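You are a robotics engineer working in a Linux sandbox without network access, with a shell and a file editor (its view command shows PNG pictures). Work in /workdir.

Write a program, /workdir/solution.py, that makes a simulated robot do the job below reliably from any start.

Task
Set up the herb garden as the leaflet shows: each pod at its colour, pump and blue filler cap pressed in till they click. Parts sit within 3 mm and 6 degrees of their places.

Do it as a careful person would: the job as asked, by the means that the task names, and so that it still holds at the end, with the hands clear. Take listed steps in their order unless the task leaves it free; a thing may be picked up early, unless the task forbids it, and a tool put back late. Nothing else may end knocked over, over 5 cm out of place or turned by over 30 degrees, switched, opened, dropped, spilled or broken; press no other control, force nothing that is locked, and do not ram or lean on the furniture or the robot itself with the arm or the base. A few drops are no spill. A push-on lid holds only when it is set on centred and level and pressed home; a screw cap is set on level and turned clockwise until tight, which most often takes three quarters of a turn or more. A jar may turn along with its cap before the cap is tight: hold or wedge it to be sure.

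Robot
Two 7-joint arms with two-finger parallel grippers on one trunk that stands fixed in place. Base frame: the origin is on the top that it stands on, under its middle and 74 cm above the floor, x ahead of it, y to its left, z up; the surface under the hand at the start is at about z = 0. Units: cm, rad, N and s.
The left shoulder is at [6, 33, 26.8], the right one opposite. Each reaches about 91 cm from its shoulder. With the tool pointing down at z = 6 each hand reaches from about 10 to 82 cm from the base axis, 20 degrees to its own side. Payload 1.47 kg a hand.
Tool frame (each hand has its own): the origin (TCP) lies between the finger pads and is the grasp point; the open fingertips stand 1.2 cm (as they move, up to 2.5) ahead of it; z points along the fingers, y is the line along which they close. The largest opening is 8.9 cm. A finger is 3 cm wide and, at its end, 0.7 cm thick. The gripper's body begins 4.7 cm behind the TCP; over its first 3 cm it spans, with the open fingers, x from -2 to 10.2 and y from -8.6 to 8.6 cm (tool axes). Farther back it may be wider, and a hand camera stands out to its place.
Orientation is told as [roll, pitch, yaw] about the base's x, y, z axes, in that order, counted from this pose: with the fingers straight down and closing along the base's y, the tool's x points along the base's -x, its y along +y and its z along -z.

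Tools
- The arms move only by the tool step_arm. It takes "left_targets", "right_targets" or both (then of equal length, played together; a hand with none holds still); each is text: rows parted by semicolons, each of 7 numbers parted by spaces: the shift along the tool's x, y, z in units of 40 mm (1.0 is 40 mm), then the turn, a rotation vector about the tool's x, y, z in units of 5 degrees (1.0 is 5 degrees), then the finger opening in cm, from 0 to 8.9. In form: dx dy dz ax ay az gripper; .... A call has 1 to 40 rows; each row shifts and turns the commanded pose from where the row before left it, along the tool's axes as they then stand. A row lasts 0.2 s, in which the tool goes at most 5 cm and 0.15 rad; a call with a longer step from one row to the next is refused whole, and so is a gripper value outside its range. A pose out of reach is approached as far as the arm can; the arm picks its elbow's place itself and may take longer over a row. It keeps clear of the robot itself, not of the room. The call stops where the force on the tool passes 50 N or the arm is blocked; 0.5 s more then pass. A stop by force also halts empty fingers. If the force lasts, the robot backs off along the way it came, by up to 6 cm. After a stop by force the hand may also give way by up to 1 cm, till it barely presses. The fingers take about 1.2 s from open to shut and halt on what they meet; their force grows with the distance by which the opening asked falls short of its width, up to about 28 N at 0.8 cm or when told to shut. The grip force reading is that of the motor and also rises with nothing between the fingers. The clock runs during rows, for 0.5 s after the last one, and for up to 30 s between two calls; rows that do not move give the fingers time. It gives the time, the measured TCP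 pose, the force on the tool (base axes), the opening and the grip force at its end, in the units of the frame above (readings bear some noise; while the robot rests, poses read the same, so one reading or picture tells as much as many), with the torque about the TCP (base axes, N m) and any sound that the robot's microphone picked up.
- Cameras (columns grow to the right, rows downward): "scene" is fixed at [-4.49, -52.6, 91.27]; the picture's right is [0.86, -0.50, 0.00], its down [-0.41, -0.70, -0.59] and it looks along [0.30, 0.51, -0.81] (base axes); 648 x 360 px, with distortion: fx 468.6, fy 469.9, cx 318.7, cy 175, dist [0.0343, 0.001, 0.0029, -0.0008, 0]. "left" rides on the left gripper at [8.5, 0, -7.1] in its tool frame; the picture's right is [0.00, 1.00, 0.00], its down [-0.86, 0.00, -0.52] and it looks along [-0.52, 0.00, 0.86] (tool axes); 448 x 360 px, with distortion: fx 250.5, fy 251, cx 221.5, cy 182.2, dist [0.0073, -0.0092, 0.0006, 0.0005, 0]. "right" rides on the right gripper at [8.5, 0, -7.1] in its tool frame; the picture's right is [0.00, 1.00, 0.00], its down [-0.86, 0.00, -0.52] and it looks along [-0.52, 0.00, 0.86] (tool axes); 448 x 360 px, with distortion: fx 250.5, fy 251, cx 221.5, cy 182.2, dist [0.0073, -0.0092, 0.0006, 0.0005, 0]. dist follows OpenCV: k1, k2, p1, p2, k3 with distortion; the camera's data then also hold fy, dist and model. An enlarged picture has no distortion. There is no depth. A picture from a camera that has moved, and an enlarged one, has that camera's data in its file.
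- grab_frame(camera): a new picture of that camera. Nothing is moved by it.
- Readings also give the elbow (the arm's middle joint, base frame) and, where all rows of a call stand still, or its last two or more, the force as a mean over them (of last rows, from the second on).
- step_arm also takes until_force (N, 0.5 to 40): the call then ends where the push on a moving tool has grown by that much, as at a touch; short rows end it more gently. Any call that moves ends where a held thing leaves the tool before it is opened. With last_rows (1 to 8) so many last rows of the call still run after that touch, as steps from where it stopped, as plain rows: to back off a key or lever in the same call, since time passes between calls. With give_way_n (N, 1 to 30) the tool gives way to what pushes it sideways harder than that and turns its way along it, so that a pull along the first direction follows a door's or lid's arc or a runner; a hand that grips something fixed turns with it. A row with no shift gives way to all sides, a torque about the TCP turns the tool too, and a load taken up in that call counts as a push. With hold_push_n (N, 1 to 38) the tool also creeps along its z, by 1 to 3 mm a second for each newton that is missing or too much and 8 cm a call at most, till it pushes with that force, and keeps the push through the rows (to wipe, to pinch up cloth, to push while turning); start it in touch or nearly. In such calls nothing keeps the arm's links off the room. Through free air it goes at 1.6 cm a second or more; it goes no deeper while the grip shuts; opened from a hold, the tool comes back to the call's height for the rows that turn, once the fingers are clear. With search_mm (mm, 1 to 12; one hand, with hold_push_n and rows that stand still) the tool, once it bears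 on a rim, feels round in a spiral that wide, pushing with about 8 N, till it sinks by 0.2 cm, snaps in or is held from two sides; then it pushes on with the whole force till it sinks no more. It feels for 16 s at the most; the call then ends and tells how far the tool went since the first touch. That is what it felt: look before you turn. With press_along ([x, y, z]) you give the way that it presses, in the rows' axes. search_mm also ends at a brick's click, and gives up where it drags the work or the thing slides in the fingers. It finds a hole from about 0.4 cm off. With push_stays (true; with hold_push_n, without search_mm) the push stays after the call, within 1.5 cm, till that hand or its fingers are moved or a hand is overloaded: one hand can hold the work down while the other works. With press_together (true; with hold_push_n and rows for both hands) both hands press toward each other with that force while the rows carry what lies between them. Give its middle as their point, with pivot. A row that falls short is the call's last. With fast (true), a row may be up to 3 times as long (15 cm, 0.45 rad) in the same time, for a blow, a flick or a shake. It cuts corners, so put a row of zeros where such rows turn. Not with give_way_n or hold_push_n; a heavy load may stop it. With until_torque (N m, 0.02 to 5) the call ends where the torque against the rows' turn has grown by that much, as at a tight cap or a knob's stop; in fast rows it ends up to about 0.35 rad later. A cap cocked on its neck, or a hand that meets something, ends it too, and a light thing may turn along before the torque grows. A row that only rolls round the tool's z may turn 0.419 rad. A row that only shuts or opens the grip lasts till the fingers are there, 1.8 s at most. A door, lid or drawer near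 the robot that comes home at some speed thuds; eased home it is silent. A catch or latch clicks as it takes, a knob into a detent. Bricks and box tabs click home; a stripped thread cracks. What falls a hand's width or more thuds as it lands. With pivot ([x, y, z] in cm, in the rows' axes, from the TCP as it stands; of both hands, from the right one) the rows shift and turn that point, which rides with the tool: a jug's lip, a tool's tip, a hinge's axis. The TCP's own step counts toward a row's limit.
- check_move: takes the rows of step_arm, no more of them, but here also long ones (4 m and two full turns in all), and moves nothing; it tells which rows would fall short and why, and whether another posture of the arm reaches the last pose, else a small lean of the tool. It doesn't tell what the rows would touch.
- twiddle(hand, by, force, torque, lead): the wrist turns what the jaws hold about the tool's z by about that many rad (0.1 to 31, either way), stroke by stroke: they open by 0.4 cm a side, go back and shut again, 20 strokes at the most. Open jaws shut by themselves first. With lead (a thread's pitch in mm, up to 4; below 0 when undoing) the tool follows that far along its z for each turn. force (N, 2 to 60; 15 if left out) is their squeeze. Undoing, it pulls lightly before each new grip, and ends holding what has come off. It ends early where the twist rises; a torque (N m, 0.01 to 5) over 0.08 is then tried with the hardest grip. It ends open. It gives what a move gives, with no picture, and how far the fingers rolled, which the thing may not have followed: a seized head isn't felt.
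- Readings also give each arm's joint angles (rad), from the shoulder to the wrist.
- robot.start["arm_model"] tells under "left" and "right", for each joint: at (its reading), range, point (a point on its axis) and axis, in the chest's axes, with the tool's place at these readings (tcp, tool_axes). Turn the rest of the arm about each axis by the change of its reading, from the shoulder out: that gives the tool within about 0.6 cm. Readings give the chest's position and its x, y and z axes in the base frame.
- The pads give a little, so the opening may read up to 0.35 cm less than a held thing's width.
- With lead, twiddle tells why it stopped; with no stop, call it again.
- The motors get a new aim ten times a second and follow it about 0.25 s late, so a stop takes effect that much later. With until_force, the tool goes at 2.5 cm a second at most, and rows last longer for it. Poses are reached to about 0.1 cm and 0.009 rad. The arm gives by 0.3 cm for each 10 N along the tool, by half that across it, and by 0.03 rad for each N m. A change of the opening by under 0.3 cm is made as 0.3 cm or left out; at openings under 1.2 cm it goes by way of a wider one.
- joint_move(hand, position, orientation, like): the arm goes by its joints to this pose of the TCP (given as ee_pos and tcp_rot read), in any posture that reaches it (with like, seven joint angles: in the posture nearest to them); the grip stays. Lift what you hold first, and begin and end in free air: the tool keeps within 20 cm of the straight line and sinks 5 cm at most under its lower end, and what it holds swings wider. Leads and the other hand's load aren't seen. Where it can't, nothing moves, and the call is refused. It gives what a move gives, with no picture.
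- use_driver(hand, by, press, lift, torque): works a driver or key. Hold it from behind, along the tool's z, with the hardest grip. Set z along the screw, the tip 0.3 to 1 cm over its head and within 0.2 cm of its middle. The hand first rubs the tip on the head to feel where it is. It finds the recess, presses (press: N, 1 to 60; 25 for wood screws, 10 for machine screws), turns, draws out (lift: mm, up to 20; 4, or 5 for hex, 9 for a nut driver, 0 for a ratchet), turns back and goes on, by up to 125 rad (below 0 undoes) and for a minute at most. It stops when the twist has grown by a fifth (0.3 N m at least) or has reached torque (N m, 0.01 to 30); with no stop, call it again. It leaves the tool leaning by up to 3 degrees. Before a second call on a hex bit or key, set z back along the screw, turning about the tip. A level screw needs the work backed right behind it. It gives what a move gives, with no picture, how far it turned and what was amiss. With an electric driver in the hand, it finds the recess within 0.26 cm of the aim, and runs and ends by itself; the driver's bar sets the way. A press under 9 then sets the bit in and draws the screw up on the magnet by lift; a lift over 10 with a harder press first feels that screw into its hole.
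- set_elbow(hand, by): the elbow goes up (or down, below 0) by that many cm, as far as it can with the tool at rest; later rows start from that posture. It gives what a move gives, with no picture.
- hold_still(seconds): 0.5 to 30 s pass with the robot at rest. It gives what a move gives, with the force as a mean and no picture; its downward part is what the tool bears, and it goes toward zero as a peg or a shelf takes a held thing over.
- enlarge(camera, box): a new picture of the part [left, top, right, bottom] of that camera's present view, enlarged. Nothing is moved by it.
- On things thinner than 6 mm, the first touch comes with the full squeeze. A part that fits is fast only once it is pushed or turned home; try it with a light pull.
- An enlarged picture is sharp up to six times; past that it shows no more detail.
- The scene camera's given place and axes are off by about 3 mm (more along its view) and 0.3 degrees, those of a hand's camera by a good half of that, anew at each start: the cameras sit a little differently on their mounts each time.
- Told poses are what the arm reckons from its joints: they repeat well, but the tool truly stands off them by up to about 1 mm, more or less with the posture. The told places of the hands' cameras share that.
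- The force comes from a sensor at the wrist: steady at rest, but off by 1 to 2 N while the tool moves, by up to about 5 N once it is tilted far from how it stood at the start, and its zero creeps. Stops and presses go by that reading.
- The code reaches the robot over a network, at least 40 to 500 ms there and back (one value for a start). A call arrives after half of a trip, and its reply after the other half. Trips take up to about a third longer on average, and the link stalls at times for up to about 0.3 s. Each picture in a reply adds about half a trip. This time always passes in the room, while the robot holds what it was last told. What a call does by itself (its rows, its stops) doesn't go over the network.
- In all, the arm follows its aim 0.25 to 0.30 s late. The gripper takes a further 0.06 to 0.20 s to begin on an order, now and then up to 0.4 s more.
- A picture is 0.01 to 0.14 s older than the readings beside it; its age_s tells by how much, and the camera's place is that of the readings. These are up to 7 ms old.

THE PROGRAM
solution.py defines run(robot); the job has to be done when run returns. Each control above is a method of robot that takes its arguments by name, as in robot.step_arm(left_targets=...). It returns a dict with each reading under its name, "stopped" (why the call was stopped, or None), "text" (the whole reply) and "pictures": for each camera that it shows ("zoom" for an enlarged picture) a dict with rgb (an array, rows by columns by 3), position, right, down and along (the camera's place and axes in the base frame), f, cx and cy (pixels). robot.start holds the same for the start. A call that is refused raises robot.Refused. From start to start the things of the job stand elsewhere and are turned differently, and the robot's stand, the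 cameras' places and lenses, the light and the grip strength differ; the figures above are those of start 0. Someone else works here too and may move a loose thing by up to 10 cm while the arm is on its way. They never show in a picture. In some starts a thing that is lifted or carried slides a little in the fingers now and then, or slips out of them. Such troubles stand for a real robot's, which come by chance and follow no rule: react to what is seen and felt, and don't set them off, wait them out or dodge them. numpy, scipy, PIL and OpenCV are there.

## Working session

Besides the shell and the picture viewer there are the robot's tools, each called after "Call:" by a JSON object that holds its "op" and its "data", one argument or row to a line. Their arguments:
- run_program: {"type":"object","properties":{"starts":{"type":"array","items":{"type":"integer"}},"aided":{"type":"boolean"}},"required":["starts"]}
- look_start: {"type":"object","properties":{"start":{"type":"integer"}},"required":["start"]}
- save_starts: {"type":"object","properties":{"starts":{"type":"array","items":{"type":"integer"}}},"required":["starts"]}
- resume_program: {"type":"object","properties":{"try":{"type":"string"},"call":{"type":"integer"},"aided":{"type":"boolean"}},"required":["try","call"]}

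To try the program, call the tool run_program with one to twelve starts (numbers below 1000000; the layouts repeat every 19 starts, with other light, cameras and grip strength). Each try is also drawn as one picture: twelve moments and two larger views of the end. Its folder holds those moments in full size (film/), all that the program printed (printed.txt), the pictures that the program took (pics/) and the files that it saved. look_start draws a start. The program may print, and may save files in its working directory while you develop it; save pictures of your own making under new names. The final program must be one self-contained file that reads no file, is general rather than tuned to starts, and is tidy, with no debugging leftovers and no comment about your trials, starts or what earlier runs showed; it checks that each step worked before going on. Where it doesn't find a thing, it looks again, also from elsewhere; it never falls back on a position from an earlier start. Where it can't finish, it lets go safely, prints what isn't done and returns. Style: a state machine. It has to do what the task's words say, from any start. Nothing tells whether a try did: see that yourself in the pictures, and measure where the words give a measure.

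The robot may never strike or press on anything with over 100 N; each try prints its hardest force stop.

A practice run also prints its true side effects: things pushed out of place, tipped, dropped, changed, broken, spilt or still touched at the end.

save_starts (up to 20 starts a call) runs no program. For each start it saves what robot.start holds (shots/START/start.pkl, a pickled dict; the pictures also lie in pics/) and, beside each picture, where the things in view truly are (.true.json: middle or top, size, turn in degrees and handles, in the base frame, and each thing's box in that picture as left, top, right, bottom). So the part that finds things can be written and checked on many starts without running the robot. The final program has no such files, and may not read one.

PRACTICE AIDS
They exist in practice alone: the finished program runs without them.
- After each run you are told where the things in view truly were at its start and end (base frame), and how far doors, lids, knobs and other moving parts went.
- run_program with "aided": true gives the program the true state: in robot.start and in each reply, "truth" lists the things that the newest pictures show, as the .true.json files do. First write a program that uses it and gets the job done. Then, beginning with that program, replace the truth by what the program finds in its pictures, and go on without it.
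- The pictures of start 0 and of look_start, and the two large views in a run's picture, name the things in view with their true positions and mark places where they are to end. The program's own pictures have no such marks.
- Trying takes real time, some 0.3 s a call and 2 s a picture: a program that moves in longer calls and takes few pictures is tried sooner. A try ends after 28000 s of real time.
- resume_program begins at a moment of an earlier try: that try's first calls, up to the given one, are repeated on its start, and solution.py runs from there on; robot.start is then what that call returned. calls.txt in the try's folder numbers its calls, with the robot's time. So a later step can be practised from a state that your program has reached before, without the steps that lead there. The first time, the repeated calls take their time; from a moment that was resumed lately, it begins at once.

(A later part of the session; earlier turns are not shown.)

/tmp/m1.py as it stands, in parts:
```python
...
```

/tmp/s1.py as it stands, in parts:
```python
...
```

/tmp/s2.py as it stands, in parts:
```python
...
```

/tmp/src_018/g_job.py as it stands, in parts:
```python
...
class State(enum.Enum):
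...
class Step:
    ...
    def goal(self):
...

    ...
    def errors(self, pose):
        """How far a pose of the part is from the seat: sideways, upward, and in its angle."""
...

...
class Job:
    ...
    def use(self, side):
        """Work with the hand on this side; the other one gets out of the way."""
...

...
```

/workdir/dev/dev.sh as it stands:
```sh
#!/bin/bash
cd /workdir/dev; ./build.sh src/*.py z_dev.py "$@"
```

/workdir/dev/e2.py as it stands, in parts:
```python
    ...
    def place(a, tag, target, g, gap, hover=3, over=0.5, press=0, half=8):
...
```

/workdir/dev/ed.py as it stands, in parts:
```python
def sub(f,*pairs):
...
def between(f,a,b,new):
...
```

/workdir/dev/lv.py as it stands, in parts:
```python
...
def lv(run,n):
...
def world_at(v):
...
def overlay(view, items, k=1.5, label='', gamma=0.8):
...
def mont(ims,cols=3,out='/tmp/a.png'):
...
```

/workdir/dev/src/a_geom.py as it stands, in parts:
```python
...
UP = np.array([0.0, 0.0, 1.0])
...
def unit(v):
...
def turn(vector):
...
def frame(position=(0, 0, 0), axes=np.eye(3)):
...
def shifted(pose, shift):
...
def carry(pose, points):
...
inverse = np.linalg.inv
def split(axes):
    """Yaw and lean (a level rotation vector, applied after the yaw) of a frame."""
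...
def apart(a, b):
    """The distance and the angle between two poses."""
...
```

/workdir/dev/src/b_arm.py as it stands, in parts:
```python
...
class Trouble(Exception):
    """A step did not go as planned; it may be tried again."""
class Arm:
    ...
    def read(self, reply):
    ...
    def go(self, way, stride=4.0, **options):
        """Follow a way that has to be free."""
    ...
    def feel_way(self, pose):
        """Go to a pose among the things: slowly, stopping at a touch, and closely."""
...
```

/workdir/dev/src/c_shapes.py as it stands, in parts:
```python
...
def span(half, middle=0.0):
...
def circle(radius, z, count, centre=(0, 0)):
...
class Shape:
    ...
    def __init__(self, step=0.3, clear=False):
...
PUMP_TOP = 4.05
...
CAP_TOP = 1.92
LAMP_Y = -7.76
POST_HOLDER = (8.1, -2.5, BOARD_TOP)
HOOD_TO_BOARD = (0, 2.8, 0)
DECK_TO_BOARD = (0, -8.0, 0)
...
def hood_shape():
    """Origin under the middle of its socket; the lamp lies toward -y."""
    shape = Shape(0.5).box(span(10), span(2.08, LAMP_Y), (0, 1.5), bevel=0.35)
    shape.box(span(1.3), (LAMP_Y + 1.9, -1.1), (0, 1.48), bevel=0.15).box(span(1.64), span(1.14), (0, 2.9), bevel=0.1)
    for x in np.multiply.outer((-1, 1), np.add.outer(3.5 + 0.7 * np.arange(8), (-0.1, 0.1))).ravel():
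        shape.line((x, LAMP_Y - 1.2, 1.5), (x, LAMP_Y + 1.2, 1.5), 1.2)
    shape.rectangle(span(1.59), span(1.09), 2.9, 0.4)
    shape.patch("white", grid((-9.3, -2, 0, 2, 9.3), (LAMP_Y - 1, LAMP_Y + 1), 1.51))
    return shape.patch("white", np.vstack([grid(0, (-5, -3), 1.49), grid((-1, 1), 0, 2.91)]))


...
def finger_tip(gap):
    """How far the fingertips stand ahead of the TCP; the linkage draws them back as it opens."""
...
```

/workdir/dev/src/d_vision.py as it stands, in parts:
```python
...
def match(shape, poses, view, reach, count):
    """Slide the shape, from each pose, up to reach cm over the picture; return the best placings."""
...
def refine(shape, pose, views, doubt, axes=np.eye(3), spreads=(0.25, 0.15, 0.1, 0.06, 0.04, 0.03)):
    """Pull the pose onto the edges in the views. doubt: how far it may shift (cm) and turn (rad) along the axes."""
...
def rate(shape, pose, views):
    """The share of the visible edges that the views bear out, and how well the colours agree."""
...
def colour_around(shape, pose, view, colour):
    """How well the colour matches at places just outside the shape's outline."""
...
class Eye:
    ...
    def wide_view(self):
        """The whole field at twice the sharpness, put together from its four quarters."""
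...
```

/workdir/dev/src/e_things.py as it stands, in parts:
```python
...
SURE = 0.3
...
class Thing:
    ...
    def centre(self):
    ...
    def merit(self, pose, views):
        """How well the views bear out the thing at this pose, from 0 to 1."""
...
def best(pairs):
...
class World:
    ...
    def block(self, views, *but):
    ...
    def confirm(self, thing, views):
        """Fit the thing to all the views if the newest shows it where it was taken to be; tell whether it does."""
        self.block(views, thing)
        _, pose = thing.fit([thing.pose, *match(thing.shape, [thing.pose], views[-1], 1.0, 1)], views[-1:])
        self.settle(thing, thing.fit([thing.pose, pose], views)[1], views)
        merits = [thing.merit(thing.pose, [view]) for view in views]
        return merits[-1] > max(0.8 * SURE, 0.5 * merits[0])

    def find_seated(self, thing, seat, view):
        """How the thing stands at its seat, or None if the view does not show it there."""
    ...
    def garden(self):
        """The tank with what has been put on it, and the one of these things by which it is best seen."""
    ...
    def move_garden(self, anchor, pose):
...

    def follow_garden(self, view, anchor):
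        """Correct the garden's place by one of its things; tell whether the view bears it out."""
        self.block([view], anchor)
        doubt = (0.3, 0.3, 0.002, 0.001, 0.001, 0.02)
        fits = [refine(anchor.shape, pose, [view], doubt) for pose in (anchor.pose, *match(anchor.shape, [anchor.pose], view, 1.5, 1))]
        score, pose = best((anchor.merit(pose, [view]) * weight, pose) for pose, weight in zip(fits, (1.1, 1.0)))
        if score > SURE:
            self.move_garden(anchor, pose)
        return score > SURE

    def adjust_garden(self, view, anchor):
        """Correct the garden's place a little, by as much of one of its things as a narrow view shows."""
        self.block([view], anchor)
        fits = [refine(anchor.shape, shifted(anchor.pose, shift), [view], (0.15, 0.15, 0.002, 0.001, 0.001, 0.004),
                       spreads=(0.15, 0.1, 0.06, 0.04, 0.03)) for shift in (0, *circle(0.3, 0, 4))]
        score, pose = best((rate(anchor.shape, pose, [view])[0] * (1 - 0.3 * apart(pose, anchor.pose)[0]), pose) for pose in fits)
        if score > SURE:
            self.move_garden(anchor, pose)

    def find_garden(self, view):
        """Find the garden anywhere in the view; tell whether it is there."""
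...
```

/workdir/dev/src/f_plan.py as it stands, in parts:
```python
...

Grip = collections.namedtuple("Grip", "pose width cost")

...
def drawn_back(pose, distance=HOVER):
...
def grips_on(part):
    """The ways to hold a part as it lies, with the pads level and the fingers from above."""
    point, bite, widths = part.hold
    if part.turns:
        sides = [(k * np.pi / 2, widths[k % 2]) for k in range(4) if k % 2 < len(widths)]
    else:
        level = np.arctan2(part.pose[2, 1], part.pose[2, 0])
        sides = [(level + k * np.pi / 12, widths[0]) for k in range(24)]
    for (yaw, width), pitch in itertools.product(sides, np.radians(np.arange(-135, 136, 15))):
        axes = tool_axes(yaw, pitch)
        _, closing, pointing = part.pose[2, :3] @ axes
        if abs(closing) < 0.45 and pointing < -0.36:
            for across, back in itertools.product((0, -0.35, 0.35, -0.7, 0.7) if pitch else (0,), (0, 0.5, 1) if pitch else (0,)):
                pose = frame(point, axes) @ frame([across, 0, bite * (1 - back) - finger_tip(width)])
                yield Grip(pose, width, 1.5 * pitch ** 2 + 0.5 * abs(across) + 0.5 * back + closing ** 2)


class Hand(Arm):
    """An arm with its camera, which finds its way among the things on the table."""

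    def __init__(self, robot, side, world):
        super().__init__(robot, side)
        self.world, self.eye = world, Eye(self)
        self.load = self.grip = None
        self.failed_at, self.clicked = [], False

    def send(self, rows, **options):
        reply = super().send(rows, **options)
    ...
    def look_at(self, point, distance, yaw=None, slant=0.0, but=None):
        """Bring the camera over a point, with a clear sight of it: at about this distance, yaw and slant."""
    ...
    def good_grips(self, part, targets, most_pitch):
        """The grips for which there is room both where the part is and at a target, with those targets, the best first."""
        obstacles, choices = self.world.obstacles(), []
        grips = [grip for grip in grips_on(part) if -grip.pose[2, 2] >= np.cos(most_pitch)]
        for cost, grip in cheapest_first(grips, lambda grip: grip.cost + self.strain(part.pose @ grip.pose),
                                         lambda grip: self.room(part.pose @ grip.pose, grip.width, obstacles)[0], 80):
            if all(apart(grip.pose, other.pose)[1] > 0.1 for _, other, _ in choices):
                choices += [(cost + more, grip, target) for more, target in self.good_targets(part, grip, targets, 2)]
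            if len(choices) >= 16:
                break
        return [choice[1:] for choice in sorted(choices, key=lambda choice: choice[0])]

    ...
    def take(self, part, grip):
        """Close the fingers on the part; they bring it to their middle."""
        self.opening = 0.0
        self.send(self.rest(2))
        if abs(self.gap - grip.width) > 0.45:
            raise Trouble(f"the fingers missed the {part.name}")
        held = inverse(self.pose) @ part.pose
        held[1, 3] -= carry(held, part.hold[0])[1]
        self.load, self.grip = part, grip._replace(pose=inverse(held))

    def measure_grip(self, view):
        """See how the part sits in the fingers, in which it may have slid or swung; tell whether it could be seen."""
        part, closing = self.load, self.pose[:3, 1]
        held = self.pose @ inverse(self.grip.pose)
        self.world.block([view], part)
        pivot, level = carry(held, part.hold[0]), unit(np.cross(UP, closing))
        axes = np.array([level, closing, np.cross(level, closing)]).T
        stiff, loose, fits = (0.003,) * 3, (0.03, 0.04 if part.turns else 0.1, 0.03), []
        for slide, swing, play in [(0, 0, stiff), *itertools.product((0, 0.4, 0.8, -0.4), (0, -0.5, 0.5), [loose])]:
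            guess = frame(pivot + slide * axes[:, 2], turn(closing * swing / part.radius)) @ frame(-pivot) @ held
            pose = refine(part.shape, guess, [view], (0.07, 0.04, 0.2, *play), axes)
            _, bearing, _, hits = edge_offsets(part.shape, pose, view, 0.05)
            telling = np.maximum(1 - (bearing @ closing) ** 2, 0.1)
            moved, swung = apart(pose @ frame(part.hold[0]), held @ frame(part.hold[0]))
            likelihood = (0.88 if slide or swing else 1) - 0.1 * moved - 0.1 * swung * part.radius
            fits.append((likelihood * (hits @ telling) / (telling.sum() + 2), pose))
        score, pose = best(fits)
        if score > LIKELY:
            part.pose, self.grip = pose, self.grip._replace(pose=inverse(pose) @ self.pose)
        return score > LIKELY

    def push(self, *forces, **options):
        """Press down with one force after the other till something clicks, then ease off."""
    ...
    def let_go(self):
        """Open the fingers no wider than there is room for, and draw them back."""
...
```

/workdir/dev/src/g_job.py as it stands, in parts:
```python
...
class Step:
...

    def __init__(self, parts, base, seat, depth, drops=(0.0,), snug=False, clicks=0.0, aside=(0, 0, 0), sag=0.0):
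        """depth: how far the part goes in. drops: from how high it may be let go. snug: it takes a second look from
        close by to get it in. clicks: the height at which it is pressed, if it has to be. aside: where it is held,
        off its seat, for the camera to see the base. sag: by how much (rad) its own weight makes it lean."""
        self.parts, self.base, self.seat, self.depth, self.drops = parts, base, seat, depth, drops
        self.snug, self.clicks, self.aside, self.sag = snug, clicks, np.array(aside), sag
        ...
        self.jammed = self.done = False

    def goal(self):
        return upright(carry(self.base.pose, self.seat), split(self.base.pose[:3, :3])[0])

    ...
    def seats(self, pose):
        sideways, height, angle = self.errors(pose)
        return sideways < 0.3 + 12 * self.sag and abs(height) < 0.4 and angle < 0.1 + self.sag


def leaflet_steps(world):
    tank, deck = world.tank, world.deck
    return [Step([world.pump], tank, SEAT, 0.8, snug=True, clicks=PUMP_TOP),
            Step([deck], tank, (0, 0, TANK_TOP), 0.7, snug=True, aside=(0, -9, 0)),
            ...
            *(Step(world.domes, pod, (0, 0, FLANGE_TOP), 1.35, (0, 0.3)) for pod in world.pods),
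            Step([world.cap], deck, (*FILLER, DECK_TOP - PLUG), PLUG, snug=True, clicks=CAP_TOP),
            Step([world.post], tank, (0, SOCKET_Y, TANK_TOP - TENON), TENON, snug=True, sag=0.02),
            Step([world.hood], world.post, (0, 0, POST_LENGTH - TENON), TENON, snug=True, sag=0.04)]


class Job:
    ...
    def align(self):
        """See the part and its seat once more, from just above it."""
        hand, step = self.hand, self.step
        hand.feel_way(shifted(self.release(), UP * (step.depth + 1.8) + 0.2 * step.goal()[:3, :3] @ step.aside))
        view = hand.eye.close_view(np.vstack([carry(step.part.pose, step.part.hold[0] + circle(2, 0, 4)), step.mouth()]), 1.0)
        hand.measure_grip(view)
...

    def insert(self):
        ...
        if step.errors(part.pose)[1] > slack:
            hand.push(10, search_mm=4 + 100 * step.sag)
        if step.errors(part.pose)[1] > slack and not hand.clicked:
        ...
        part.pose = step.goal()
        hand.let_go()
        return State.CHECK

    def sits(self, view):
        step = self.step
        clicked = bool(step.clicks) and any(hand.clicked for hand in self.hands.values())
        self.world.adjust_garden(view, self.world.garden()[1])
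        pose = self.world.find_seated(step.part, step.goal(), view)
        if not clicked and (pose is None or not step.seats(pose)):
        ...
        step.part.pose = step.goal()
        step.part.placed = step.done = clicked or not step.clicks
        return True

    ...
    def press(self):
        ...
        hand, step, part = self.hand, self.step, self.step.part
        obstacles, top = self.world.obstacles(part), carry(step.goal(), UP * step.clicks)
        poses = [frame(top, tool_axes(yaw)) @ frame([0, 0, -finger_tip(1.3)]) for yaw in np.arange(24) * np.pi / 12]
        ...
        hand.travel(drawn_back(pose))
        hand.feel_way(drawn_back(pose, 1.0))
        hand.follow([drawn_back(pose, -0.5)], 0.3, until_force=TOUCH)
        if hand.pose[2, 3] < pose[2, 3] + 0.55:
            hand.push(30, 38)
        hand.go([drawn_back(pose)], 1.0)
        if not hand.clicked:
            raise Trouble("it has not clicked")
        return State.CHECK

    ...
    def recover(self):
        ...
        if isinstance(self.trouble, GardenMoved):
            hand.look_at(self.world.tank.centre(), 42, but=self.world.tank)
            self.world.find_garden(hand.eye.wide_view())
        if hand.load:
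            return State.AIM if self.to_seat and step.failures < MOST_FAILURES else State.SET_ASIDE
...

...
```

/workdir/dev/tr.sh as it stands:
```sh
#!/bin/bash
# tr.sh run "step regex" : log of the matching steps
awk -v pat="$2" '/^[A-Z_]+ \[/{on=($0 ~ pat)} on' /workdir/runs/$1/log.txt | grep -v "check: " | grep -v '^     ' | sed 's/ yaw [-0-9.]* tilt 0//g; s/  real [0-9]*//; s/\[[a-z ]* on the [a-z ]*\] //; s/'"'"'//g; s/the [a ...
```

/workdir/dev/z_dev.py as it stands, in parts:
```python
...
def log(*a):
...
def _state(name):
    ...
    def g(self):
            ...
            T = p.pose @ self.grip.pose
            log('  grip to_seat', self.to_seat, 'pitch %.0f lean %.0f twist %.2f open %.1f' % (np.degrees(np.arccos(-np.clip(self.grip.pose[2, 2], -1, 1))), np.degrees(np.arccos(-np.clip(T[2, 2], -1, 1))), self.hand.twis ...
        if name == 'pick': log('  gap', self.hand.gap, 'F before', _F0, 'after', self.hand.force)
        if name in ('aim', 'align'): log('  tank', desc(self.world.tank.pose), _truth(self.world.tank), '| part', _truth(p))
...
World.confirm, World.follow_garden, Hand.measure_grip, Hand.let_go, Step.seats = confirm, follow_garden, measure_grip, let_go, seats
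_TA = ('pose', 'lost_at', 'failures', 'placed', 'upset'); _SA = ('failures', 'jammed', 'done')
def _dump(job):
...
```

```bash
cd /workdir/dev; ./tr.sh 021_start50 "hood|post on" | cut -c1-150; ./tr.sh 021_start43 "hood" | cut -c1-150; grep -c joint_move ../runs/021*/log.txt
```

```text
INSPECT left call 453
 search v91 post 1.01
 part [29.26 22. 0.38] y-92.5 t0.0 TRUE d[-0.04 0.1 -0.42]
APPROACH left call 456
 confirm v92 post False merit 0.35 [-0.03 -0.04 0.17] [-0. 0. 0.4] TRUE d[-0.07 0.07 -0.25]
 !! TROUBLE Trouble it is not where it was
RECOVER left call 459
SURVEY left call 459
 search v93 post 0.63
INSPECT left call 465
 search v94 post 0.53
 part [29.1 21.93 1.45] y89.3 t0.0 TRUE d[-0.2 0.03 0.65]
APPROACH left call 468
 confirm v95 post True merit 0.46 [ 0.16 0.02 -0.78] [ 0. 0. -1.5] TRUE d[-0.04 0.05 -0.13]
 part [29.26 21.95 0.67] y87.8 t0.0 TRUE d[-0.04 0.05 -0.13]
 grip to_seat True pitch 0 lean 0 twist 0.41 open 4.4 [0. 0. 1.31]
PICK left call 471
 gap 2.8 F before [ 0. 0.3 -0.3] after [ 0.2 0.3 -0.8]
AIM left call 477
 follow v96 deck True merit 0.41 [0. 0. 0.] [ 0. 0. -0.]
 in hand v97 True merit 0.17 [ 0.13 -0.02 0.01] [-0.1 1.2 -0.4]
 tank [35.07 1.34 -0. ] y-88.5 t0.1 TRUE d[-0.03 -0.03 -0. ] | part TRUE d[ 1.53 -0.06 -0.17]
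ALIGN left call 483
 in hand v98 True merit 0.31 [-0.02 -0. 0.02] [-0. 0. 0.]
 adjust v98 tank rate 0.71 [-0. 0.03 0. ] [ 0. -0. 0.] TRUE d[-0.03 0. -0. ]
 tank [35.07 1.37 -0. ] y-88.5 t0.1 TRUE d[-0.03 0. -0. ] | part TRUE d[-0.1 -0.02 -0.14] yaw -89.0 tilt 1
INSERT left call 485
 let go: errors [ 0.03 -0.22 0. ] F [2.4 0.4 1. ]
CHECK left call 491
 adjust v99 deck rate 0.79 [-0.07 -0.03 0. ] [ 0. 0. -0.2] TRUE d[-0.05 -0.03 -0. ]
 seated v99 merit 0.55 TRUE d[ 0.02 -0.04 -0. ]
 seats? [ 0.07 -0.02 0. ]
INSPECT left call 492
 search v100 hood 0.84
 part [29.2 30.02 1.15] y-91.9 t2.1 TRUE d[ 0.06 0.06 -0.25]
APPROACH left call 495
 confirm v101 hood True merit 0.54 [ 0.02 -0. 0.02] [-0.2 -0.6 0.1] TRUE d[ 0.06 0.06 -0.27]
 part [29.22 30.02 1.16] y-91.8 t1.5 TRUE d[ 0.06 0.06 -0.27]
 grip to_seat True pitch 0 lean 2 twist -1.48 open 3.8 [0. 0. 2.09]
PICK left call 498
 gap 2.2 F before [ 0.1 0.2 -0.1] after [-0.6 0.1 -1.5]
AIM left call 504
 follow v102 deck True merit 0.36 [-0.01 -0.02 0. ] [ 0. 0. -0.1]
 in hand v103 True merit 0.41 [-0.04 -0.02 -0.14] [ 1. -0.5 -0.9]
 tank [35.04 1.31 -0. ] y-88.5 t0.1 TRUE d[-0.06 -0.05 -0. ] | part TRUE d[ 0.06 -1.61 -0.11] yaw -88.0 tilt 2
ALIGN left call 510
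 in hand v104 True merit 0.25 [-0.04 -0.01 0.02] [ 0.1 -3.1 -0. ]
 adjust v104 post rate 0.74 [-0.03 0.08 0. ] [ 0. 0. -0.] TRUE d[-0.08 0.04 -0. ]
 tank [35.02 1.4 -0. ] y-88.5 t0.1 TRUE d[-0.08 0.04 -0. ] | part TRUE d[ 0.06 -0.01 -0.16] yaw -89.0 tilt 1
INSERT left call 512
 #516 t865 {until_force: 5.0} [41.25 1.81 21.76] F[ 0.1 0.6 -1.9] gap 2.2 STOP | touch {}
 let go: errors [0.01 0.71 0.01] F [ 0.1 0.6 -1.9]
CHECK left call 518
 adjust v105 deck rate 0.56 [ 0. -0.18 0. ] [0. 0. 0.] TRUE d[-0.11 -0.07 -0. ]
 seated v105 merit 0.31 TRUE d[ 0.49 0.04 -0.55] yaw -88.0 tilt 5
 seats? [0.55 0.25 0.04]
FINISH left call 519
 #521 joint_move [ 0.86 -0.62 -0.1 2.3 -0.06 1.46 -0.81] None
END real 1881 calls 522
INSPECT left call 440
 search v93 hood 0.46
 part [33.52 26.67 1.32] y-93.5 t1.6 TRUE d[ 0.07 -0.08 -0.12]
APPROACH left call 443
 confirm v94 hood True merit 0.63 [ 0.04 -0. 0.19] [-0.5 -1.5 -0.1] TRUE d[ 0.07 -0.07 -0.04]
 part [33.57 26.67 1.51] y-93.5 t0.0 TRUE d[ 0.07 -0.07 -0.04]
 grip to_seat True pitch 0 lean 0 twist -1.41 open 3.8 [0. 0. 2.09]
PICK left call 446
 gap 2.21 F before [ 0.7 -0.3 0.9] after [ 0.3 -0.1 -0.9]
AIM left call 452
 follow v95 deck True merit 0.46 [0.04 0.1 0. ] [0. 0. 0.3]
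 in hand v96 True merit 0.62 [-0.16 -0.01 0.73] [ 0.8 0.3 -0.8]
 tank [38.02 -3.13 -0. ] y-97.0 t0.0 TRUE d[0.01 0.02 0. ] | part TRUE d[-0.35 -1.49 -0.05] yaw -97.0 tilt 2
ALIGN left call 458
 in hand v97 True merit 0.59 [ 0.03 -0. -0.01] [-0.1 1.5 0.1]
 adjust v97 post rate 0.76 [-0. -0.05 0. ] [0. 0. 0.] TRUE d[ 0.01 -0.03 0. ]
 tank [38.02 -3.19 -0. ] y-96.9 t0.0 TRUE d[ 0.01 -0.03 0. ] | part TRUE d[ 0.05 -0.01 -0.06] yaw -98.0 tilt 1
INSERT left call 461
 #464 t763 {until_force: 5.0} [44.27 -4.18 22.28] F[ 0.2 -0.2 -1.6] gap 2.21 STOP | touch {}
 let go: errors [0. 0.37 0. ] F [ 0.2 -0.2 -1.6]
CHECK left call 466
 adjust v98 deck rate 0.50 [-0.1 -0.04 0. ] [0. 0. 0.] TRUE d[-0.01 -0. 0. ]
 seated v98 merit 0.62 TRUE d[ 0.59 -0.04 -0.25] yaw -97.0 tilt 4
 seats? [0.42 0.39 0.05]
FINISH left call 467
END real 1674 calls 468
../runs/021_start43/log.txt:1
../runs/021_start44/log.txt:0
../runs/021_start49/log.txt:1
../runs/021_start50/log.txt:5
```

```bash
cd /workdir/dev; ./tr.sh 021_start49 "deck on" | head -42 | cut -c1-150; grep "follow v" ../runs/021_start49/log.txt | head -3; ./tr.sh 021_start44 "cone on the red" | head -30| cut -c1-150
```

```text
INSPECT left call 93
 search v17 deck 0.97
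 part [49. 33.25 1.5 ] y29.8 t3.5 TRUE d[ 0.16 -0.14 0.05] yaw 30.0 tilt 4
APPROACH left call 96
 confirm v18 deck True merit 0.60 [-0.02 0.05 -0.11] [ 1.2 0.7 -0. ] TRUE d[ 0.15 -0.11 -0.06] yaw 30.0 tilt 4
 part [48.97 33.3 1.4 ] y29.8 t4.2 TRUE d[ 0.15 -0.11 -0.06] yaw 30.0 tilt 4
 grip to_seat True pitch 0 lean 4 twist 0.47 open 2.8 [0. 0. 1.73]
PICK left call 99
 gap 1.2 F before [-0.2 -0.4 -0.3] after [-0.1 0.3 -1.1]
AIM left call 105
 follow v19 tank False merit 0.04 [0. 0. 0.] [0. 0. 0.]
 !! TROUBLE GardenMoved the garden is not where it was
RECOVER left call 109
 search v20 tank 0.10
AIM left call 115
 follow v21 tank False merit 0.04 [0. 0. 0.] [0. 0. 0.]
 !! TROUBLE GardenMoved the garden is not where it was
RECOVER left call 118
 search v22 tank 0.10
AIM left call 124
 follow v23 tank False merit 0.04 [0. 0. 0.] [0. 0. 0.]
 !! TROUBLE GardenMoved the garden is not where it was
RECOVER left call 127
 search v24 tank 0.08
AIM left call 133
 tank [29.93 -7.46 0. ] y-175.8 t0.1 TRUE d[ 0.02 -0.17 -0. ] | part TRUE d[-0.04 -0.06 -0.08] yaw -135.0 tilt 30
SET_ASIDE left call 134
 in hand v25 True merit 0.78 [-0.01 0.01 -0.07] [ 0. -0.1 0. ]
 #138 t267 {until_force: 5.0} [27.86 6.37 4.11] F[-0.8 1.1 2.1] gap 1.2 STOP | touch {}
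 let go: errors [11.59 -6.5 3.14] F [-0.8 1.1 2.1]
INSPECT left call 140
 search v26 deck 1.09
 part [28.22 3.91 0.7 ] y4.1 t0.0 TRUE d[ 0.22 -0.09 -0.05]
APPROACH left call 143
 confirm v27 deck True merit 0.62 [-0.03 0.02 0.01] [ 1.3 -0.4 0. ] TRUE d[ 0.18 -0.1 -0.04]
 part [28.19 3.93 0.71] y4.2 t1.4 TRUE d[ 0.18 -0.1 -0.04]
 grip to_seat True pitch 0 lean 1 twist 0.97 open 2.8 [0. 0. 1.73]
PICK left call 146
 gap 1.2 F before [-0.1 0.1 0.3] after [-0.5 0. -1.2]
AIM left call 152
 follow v28 tank False merit 0.04 [0. 0. 0.] [0. 0. 0.]
 !! TROUBLE GardenMoved the garden is not where it was
  follow v13 tank True merit 0.34 [ 0.13 -0.06  0.  ] [0. 0. 0.]
  follow v19 tank False merit 0.04 [0. 0. 0.] [0. 0. 0.]
  follow v21 tank False merit 0.04 [0. 0. 0.] [0. 0. 0.]
INSPECT right call 283
 search v58 cone 1.13
 part [ 38.56 -22.45 0.56] y0.3 t0.0 TRUE d[ 0.06 -0.05 -0.34]
APPROACH right call 286
 confirm v59 cone True merit 0.72 [-0.03 0.15 0.4 ] [ 0. 0. -0.2] TRUE d[0.03 0.09 0.06]
 part [ 38.53 -22.31 0.96] y0.3 t0.0 TRUE d[0.03 0.09 0.06]
 grip to_seat True pitch 0 lean 0 twist -0.26 open 3.9 [0. 0. 2.03]
PICK right call 289
 !! TROUBLE Trouble the fingers missed the cone
RECOVER right call 294
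INSPECT right call 295
 search v60 cone 0.24
 !! TROUBLE Trouble it is not where it was
RECOVER right call 298
SURVEY right call 298
 search v61 cap 0.69
 search v61 cone 0.52
INSPECT right call 304
 search v62 cone 0.75
 search v63 cone 0.79
 part [ 39. -29.77 1.57] y179.1 t85.0 TRUE d[ 0. 0.11 -0.04] yaw 13.0 tilt 85
APPROACH right call 310
 !! TROUBLE Trouble neither hand can get at it
RECOVER right call 310
INSPECT right call 311
 search v64 cone 0.79
 search v65 cone 0.79
 part [ 39.01 -29.78 1.57] y174.4 t84.0 TRUE d[ 0.02 0.1 -0. ] yaw 13.0 tilt 85
APPROACH right call 317
 !! TROUBLE Trouble neither hand can get at it
```

```bash
cd /workdir/dev; cat > /tmp/t4.py <<'E'
exec(open('/workdir/dev/lv.py').read())
ims=[]
for run,ns in eval(sys.argv[1]):
  for n in ns:
    v=lv(run,n); W,p=world_at(v); a=W.garden()[1]; W.block([v],a)
    ims.append(overlay(v,[(a.shape,a.pose)],400/v.size[0],run[-2:]+' '+str(n)+' '+p.name)); print(n,rate(a.shape,a.pose,[v]),colour_around(a.shape,a.pose,v,next(iter(a.cues))).mean())
mont(ims,4,'/tmp/b.png')
E
python /tmp/t4.py "[('021_start49',(13,19,20,28))]"; python /tmp/t3.py "[('021_start44',(58,59,60,62)),('021_start50',(91,92,104,105))]"; python -c "
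import cv2,numpy as np
cv2.imwrite('/tmp/a.png',np.vstack([cv2.imread('/tmp/b.png'),cv2.imread('/tmp/a.png')]))"; sed -n '287,296p' ../runs/021_start44/calls.txt; grep -E "^(28[89]|29[0-5]) " ../runs/021_start44/joints.txt
```

```text
13 (np.float64(0.4022545276632456), np.float32(0.37699822)) 0.00013346471
19 (np.float64(0.133028183415866), np.float32(0.019971864)) 1.652793e-07
20 (np.float64(0.8712306768247694), np.float32(0.9629735)) 2.2286258e-07
28 (np.float64(0.12940698527375485), np.float32(0.033895917)) 1.4643597e-07
287 466.7 s check_move
288 469.9 s step_arm
289 469.9 s enlarge
290 470.9 s step_arm
291 474.5 s step_arm
292 475.2 s step_arm
293 476.0 s step_arm
294 477.6 s step_arm
295 479.8 s step_arm
296 479.9 s check_move
288 step_arm right [ 0.65 -0.3  -0.33  2.63 -0.13  0.81  0.36] [ 39. -22.  13.] [ 0.  -0.  -3.1] [  4. -37.  56.]
290 step_arm right [ 0.65 -0.31 -0.33  2.62 -0.14  0.83  0.37] [ 38. -22.  14.] [ 0.  -0.  -3.1] [  4. -37.  56.]
291 step_arm right [ 0.65 -0.12 -0.35  2.7  -0.09  0.55  0.33] [ 39. -22.   7.] [ 0.   0.  -3.1] [  8. -34.  56.]
292 step_arm right [ 0.66 -0.12 -0.35  2.7  -0.07  0.56  0.32] [ 38. -22.   7.] [-0.   0.  -3.1] [  8. -34.  56.]
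293 step_arm right [ 0.66 -0.11 -0.35  2.69 -0.07  0.56  0.31] [ 39. -22.   7.] [ 0.  -0.  -3.1] [  8. -33.  57.]
294 step_arm right [ 0.66 -0.11 -0.35  2.69 -0.07  0.56  0.31] [ 39. -22.   7.] [ 0.  -0.  -3.1] [  8. -33.  57.]
295 step_arm right [ 0.67 -0.31 -0.35  2.62 -0.14  0.83  0.37] [ 39. -22.  14.] [ 0.  -0.  -3.1] [  4. -37.  56.]
```

View /tmp/a.png

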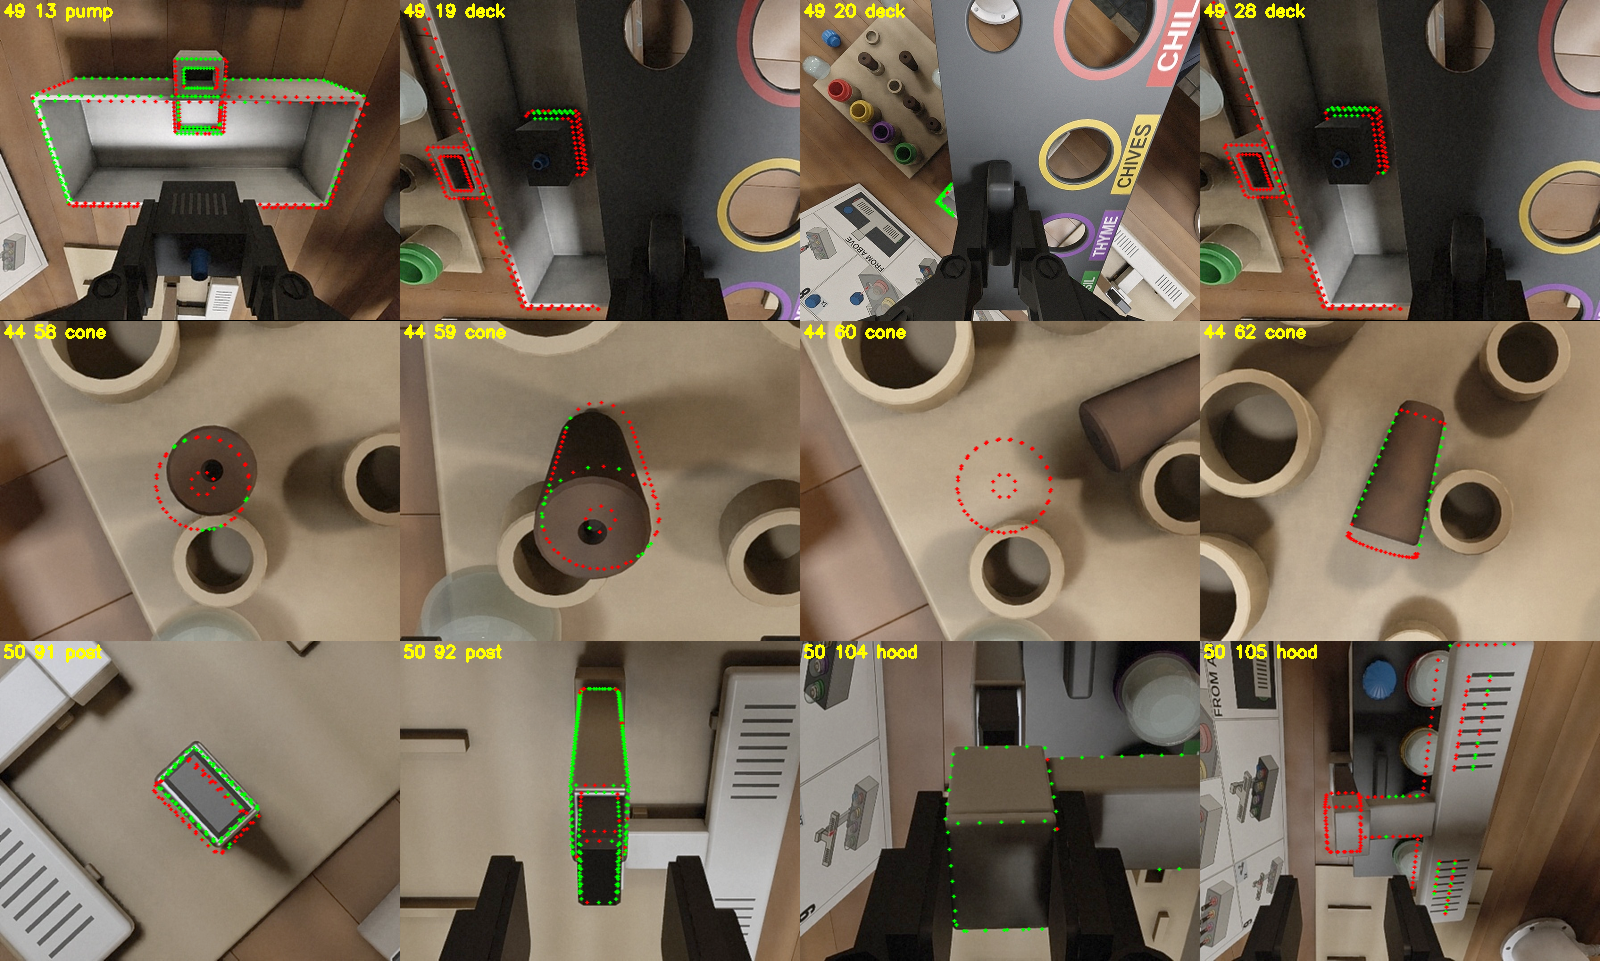

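```bash
cd /workdir/dev; cat > /tmp/g1.py <<'E'
exec(open('/workdir/dev/lv.py').read())
import re
rng=np.random.default_rng(0); S={}
for r in sorted(glob.glob('/workdir/runs/'+sys.argv[1])):
    run=r.split('/')[-1]; seen=0
    for n,kind in re.findall(r'follow v(\d+) (tank|deck)',open(r+'/log.txt').read()):
        seen+=kind=='deck'
        if kind=='deck' and seen%4 and seen<14: continue
        v=lv(run,int(n)); out=[]
        for k in range(4):
            W,p=world_at(v); a=W.garden()[1]
            if k: W.move_garden(a,shifted(a.pose,circle(rng.uniform(3,10),0,50)[rng.integers(50)]))
            W.block([v],a); doubt=(0.3, 0.3, 0.002, 0.001, 0.001, 0.02)
            fits=[refine(a.shape,q,[v],doubt) for q in (a.pose,*match(a.shape,[a.pose],v,1.5,1))]
            out.append((max(rate(a.shape,q,[v])[0] for q in fits),max(a.merit(q,[v]) for q in fits)))
        S.setdefault(kind,[]).append(out)
        if out[0][1]<.36: print(run,n,kind,p.name,np.array(out).T.ravel())
for k,a in S.items():
    a=np.array(a); print(k,len(a),'true edges',np.percentile(a[:,0,0],[0,10,50]),'false',np.percentile(a[:,1:,0],[50,90,100]),'| merit',np.percentile(a[:,0,1],[0,10,50]),np.percentile(a[:,1:,1],[50,90,100]))
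E
OMP_NUM_THREADS=1 python /tmp/g1.py "0[12][178]_start*" 2>&1 | tail -30
```

```text
Traceback (most recent call last):
  File "/tmp/g1.py", line 6, in <module>
    for n,kind in re.findall(r'follow v(\d+) (tank|deck)',open(r+'/log.txt').read()):
                                                          ~~~~^^^^^^^^^^^^^^
FileNotFoundError: [Errno 2] No such file or directory: '/workdir/runs/011_start20/log.txt'
```

```bash
cd /workdir/dev; sed -i "s#for r in sorted(glob.glob('/workdir/runs/'+sys.argv\[1\])):#for r in sorted(sum((glob.glob('/workdir/runs/'+g) for g in sys.argv[1].split()),[])):#" /tmp/g1.py /tmp/s1.py /tmp/s2.py /tmp/m1.py; OMP_NUM_THREADS=1 python /tmp/g1.py "017* 018* 021*" 2>&1 | tail -30
```

```text
017_start23 96 deck post [0.62 0.15 0.22 0.35 0.34 0.08 0.04 0.15]
017_start26 113 deck post [0.61 0.24 0.28 0.23 0.27 0.09 0.11 0.11]
018_start2 20 tank deck [0.63 0.06 0.11 0.45 0.35 0.03 0.05 0.18]
018_start23 96 deck post [0.58 0.32 0.12 0.19 0.34 0.12 0.04 0.02]
018_start26 110 deck hood [0.57 0.16 0.19 0.2  0.35 0.03 0.08 0.12]
021_start43 89 deck post [0.54 0.13 0.06 0.09 0.31 0.03 0.01 0.04]
021_start49 13 tank pump [0.57 0.25 0.13 0.09 0.34 0.14 0.08 0.03]
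021_start49 19 tank deck [0.58 0.08 0.31 0.07 0.26 0.04 0.18 0.03]
021_start49 21 tank deck [0.58 0.18 0.18 0.18 0.26 0.09 0.08 0.05]
021_start49 23 tank deck [0.57 0.18 0.12 0.38 0.25 0.06 0.04 0.17]
021_start49 28 tank deck [0.58 0.07 0.16 0.15 0.26 0.03 0.09 0.04]
021_start49 30 tank deck [0.57 0.17 0.18 0.17 0.25 0.05 0.06 0.05]
021_start49 32 tank deck [0.58 0.12 0.17 0.1  0.27 0.03 0.05 0.03]
021_start49 37 tank deck [0.62 0.11 0.17 0.3  0.26 0.04 0.04 0.12]
021_start49 39 tank deck [0.57 0.32 0.1  0.2  0.26 0.15 0.04 0.1 ]
021_start49 41 tank deck [0.59 0.17 0.08 0.29 0.26 0.07 0.03 0.12]
021_start50 102 deck hood [0.52 0.34 0.21 0.17 0.33 0.14 0.08 0.08]
tank 31 true edges [0.53 0.57 0.62] false [0.17 0.36 0.45] | merit [0.25 0.26 0.47] [0.07 0.18 0.41]
deck 53 true edges [0.48 0.57 0.72] false [0.18 0.35 0.77] | merit [0.27 0.36 0.61] [0.06 0.19 0.66]
```

```bash
cd /workdir/dev; python - <<'E'
exec(open('ed.py').read())
between('e_things.py','    def follow_garden(','    def adjust_garden(','''    def follow_garden(self, view, anchor):
        """Correct the garden's place by the edges of one of its things; tell whether the view bears it out."""
        self.block([view], anchor)
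        starts = [anchor.pose, *(match(anchor.shape, [anchor.pose], view, reach, 1)[0] for reach in (1.5, 10))]
        fits = [refine(anchor.shape, pose, [view], (0.3, 0.3, 0.002, 0.001, 0.001, 0.02)) for pose in starts]
        score, pose = best((rate(anchor.shape, pose, [view])[0] * weight, pose) for pose, weight in zip(fits, (0.75, 0.68, 0.6)))
        if score > SURE:
            self.move_garden(anchor, pose)
        return score > SURE

''')
sub('e_things.py','0.5 * merits[0])','0.4 * merits[0])')
sub('f_plan.py','"pose width cost")','"pose width point cost")',
'yield Grip(pose, width, 1.5','yield Grip(pose, width, point, 1.5',
'''

class Hand(Arm):''','''

def rough_grips_on(part):
    """Holds across or along any part of its body, good enough to fetch a part out of a tight place."""
    axes = part.pose[:3, :3].T
    closings = [way for way in (axes if part.turns else (axes[2], unit(np.cross(UP, axes[2] + 0.01 * axes[0])))) if abs(way[2]) < 0.45]
    for closing, sign, lean in itertools.product(closings, (1, -1), (0, 0.35, -0.35, 0.7, -0.7)):
        level = unit(np.cross(UP, closing))
        tool = np.array([sign * level, sign * closing, np.cross(level, closing)]).T @ turn([0, lean, 0])
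        for across, bite in itertools.product(np.linspace(-2.4, 2.4, 9), (0.5, 0.15)):
            tips = inverse(part.pose) @ frame(part.centre(), tool) @ frame([across, 0, bite])
            skin = carry(inverse(tips), part.shape.skin)
            held = skin[(np.abs(skin[:, 0]) < 1.5) & (skin[:, 2] < 0)]
            if len(held) > 0.08 * len(skin) and (np.abs(held[:, 0]) < 1).any() and np.ptp(held[:, 1]) < 6:
                width, middle = np.ptp(held[:, 1]), (held.min(0) + held.max(0)) / 2
                yield Grip(tips @ frame([0, middle[1], -finger_tip(width)]), width, carry(tips, middle),
                           6 + lean ** 2 + 0.4 * abs(across) - bite)


class Hand(Arm):''',
'''        grips = [grip for grip in grips_on(part) if -grip.pose[2, 2] >= np.cos(most_pitch)]
''','''        grips = [grip for grip in grips_on(part) if -grip.pose[2, 2] >= np.cos(most_pitch)]
        if most_pitch >= np.pi:
            grips += rough_grips_on(part)
''','held[1, 3] -= carry(held, part.hold[0])[1]','held[1, 3] -= carry(held, grip.point)[1]',
'pivot, level = carry(held, part.hold[0]),','pivot, level = carry(held, self.grip.point),',
'apart(pose @ frame(part.hold[0]), held @ frame(part.hold[0]))','apart(pose @ frame(self.grip.point), held @ frame(self.grip.point))')
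between('g_job.py','    def __init__(self, parts, base','    def goal(self)','''    def __init__(self, parts, base, seat, depth, drops=(0.0,), snug=False, top=0.0, clicks=False, aside=(0, 0, 0),
                 play=0.0, sag=np.eye(4)):
        """depth: how far the part goes in. drops: from how high it may be let go. snug: it takes a second look from
        close by to get it in. top: the height at which it is pressed home, if it has to be. aside: where it is held,
        off its seat, for the camera to see the base. play: by how much (rad) it can rock. sag: how it settles."""
        self.parts, self.base, self.seat, self.depth, self.drops = parts, base, seat, depth, drops
        self.snug, self.top, self.clicks, self.aside, self.play, self.sag = snug, top, clicks, np.array(aside), play, sag
        self.name, self.part, self.failures = f"{parts[0].name} on the {base.name}", parts[0], 0
        self.jammed = self.pressed = self.done = False

''')
sub('g_job.py','''        sideways, height, angle = self.errors(pose)
        return sideways < 0.3 + 12 * self.sag and abs(height) < 0.4 and angle < 0.1 + self.sag''',
'''        sideways, height, angle = self.errors(pose @ inverse(self.sag))
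        return sideways < 0.3 + 12 * self.play and abs(height) < 0.4 and angle < 0.1''',
'snug=True, clicks=PUMP_TOP)','snug=True, top=PUMP_TOP, clicks=True)','snug=True, clicks=CAP_TOP)','snug=True, top=CAP_TOP, clicks=True)',
'snug=True, sag=0.02)','snug=True, play=0.02)','TENON, snug=True, sag=0.04)]','''TENON, snug=True, top=HOOD_TOP, play=0.02,
                 sag=frame([0, -0.3, 0], turn([0.07, 0, 0])))]''',
'search_mm=4 + 100 * step.sag','search_mm=4 + 150 * step.play',
'''        hand.let_go()
        return State.CHECK
''','''        hand.let_go()
        return State.PRESS if step.top and not step.clicks else State.CHECK
''',
'clicked = bool(step.clicks) and any','clicked = step.clicks and any',
'self.world.find_seated(step.part, step.goal(), view)','self.world.find_seated(step.part, step.goal() @ step.sag, view)',
'step.done = clicked or not step.clicks','step.done = clicked or step.pressed or not step.top',
'UP * step.clicks)','UP * step.top)',
'''        hand.feel_way(drawn_back(pose, 1.0))
''','''        hand.feel_way(drawn_back(pose, 1.5))
''',
'''        if hand.pose[2, 3] < pose[2, 3] + 0.55:
            hand.push(30, 38)
        hand.go([drawn_back(pose)], 1.0)
        if not hand.clicked:
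            raise Trouble("it has not clicked")
''','''        if hand.pose[2, 3] < pose[2, 3] + 0.4 + 0.25 * step.depth:
            hand.push(*(30, 38) if step.clicks else (14,))
        step.pressed = hand.clicked if step.clicks else abs(hand.pose[2, 3] - pose[2, 3]) < 0.27
        step.jammed = not step.pressed
        hand.go([drawn_back(pose)], 1.0)
        if step.jammed:
            raise Trouble("it does not go home")
''',
'''        hand, step = self.hand, self.step
        if isinstance(self.trouble, Slipped):''','''        step, hand = self.step, self.use(next((side for side, hand in self.hands.items() if hand.load), self.hand.side))
        if isinstance(self.trouble, Slipped):''',
'''            hand.look_at(self.world.tank.centre(), 42, but=self.world.tank)
            self.world.find_garden(hand.eye.wide_view())
''','''            other = self.use("left" if hand.side == "right" else "right")
            other.look_at(self.world.tank.centre(), 42, but=self.world.tank)
            self.world.find_garden(other.eye.wide_view())
            self.use(hand.side)
''')
sub('c_shapes.py','LAMP_Y = -7.76\n','LAMP_Y = -7.76\nHOOD_TOP = 2.9\n','span(1.14), (0, 2.9), bevel','span(1.14), (0, HOOD_TOP), bevel','span(1.09), 2.9, 0.4','span(1.09), HOOD_TOP, 0.4')
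sub('z_dev.py',"_SA = ('failures', 'jammed', 'done')","_SA = ('failures', 'jammed', 'done', 'pressed')","carry(inverse(self.grip.pose), p.hold[0]))","carry(inverse(self.grip.pose), self.grip.point), 'w %.1f cost %.1f' % (self.grip.width, self.grip.cost))",
"        if name == 'pick': log(","        if name == 'press': log('  nominal z %.2f' % (carry(self.step.goal(), UP * self.step.top)[2] + finger_tip(1.3)))\n        if name == 'pick': log(")
E
cat /tmp/p1.py
```

```text
exec(open('/workdir/dev/vt.py').read())
exec(open('/workdir/dev/lv.py').read())
class R:
    Refused=KeyError
    def __init__(s,n): s.start=pickle.load(open(f'/workdir/shots/{n}/start.pkl','rb'))
only=sys.argv[2:] 
for n in eval(sys.argv[1]):
    J=Job(R(n-19)); W=J.world; D=cal(n); W.overviews=[mkview(D[t]) for t in('board','tank','tray')]
    for t,p in zip(W.things,pickle.load(open(f'/tmp/W{n}.pkl','rb'))): t.pose=p
    out=[]
    for st in J.steps:
        st.part=part=next(p for p in st.parts if not p.placed)
        for rep in range(4 if not only or part.name in only else 0):
            h=J.hands['left' if part.centre()[1]>0 else 'right']; t0=time.time()
            for att in('seated','upright','lying'):
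                T=st.targets() if att=='seated' else h.rests_for(part,att)
                c=next(iter(h.good_grips(part,T,(.35 if st.clicks else 1.2) if att=='seated' else 1.2 if att=='upright' else 3.14)),None)
                if c: break
            if not c: out.append('%s NONE %s %.0fs'%(part.name,desc(part.pose),time.time()-t0)); break
            g,t=c; r1=h.room(part.pose@g.pose,g.width,W.obstacles()); r2=h.room(t.pose@g.pose,g.width,W.obstacles(part).fill(part.shape,t.pose))
            s1,s2=h.strain(part.pose@g.pose),h.strain(t.pose@g.pose)
            pit=np.degrees(np.arccos(-np.clip(g.pose[2,2],-1,1)))
            if att!='seated' or pit>20 or r1[0]>2 or r2[0]>2 or time.time()-t0>4 or max(s1,s2)>1.5 or rep:
                out.append('%s %s t%.0f p%.0f g%.1f r%.1f/%.1f s%.1f/%.1f %s %.0fs'%(part.name[:5],att[:2],np.degrees(tilt_of(part.pose)),pit,g.cost-1.5*np.radians(pit)**2,r1[0],r2[0],s1,s2,t.pose[:2,3].round() if att!='seated' else '',time.time()-t0))
            if att=='seated': break
            part.pose=t.pose
        part.pose=st.goal(); part.placed=True
    print(n,' | '.join(out),flush=True)
```

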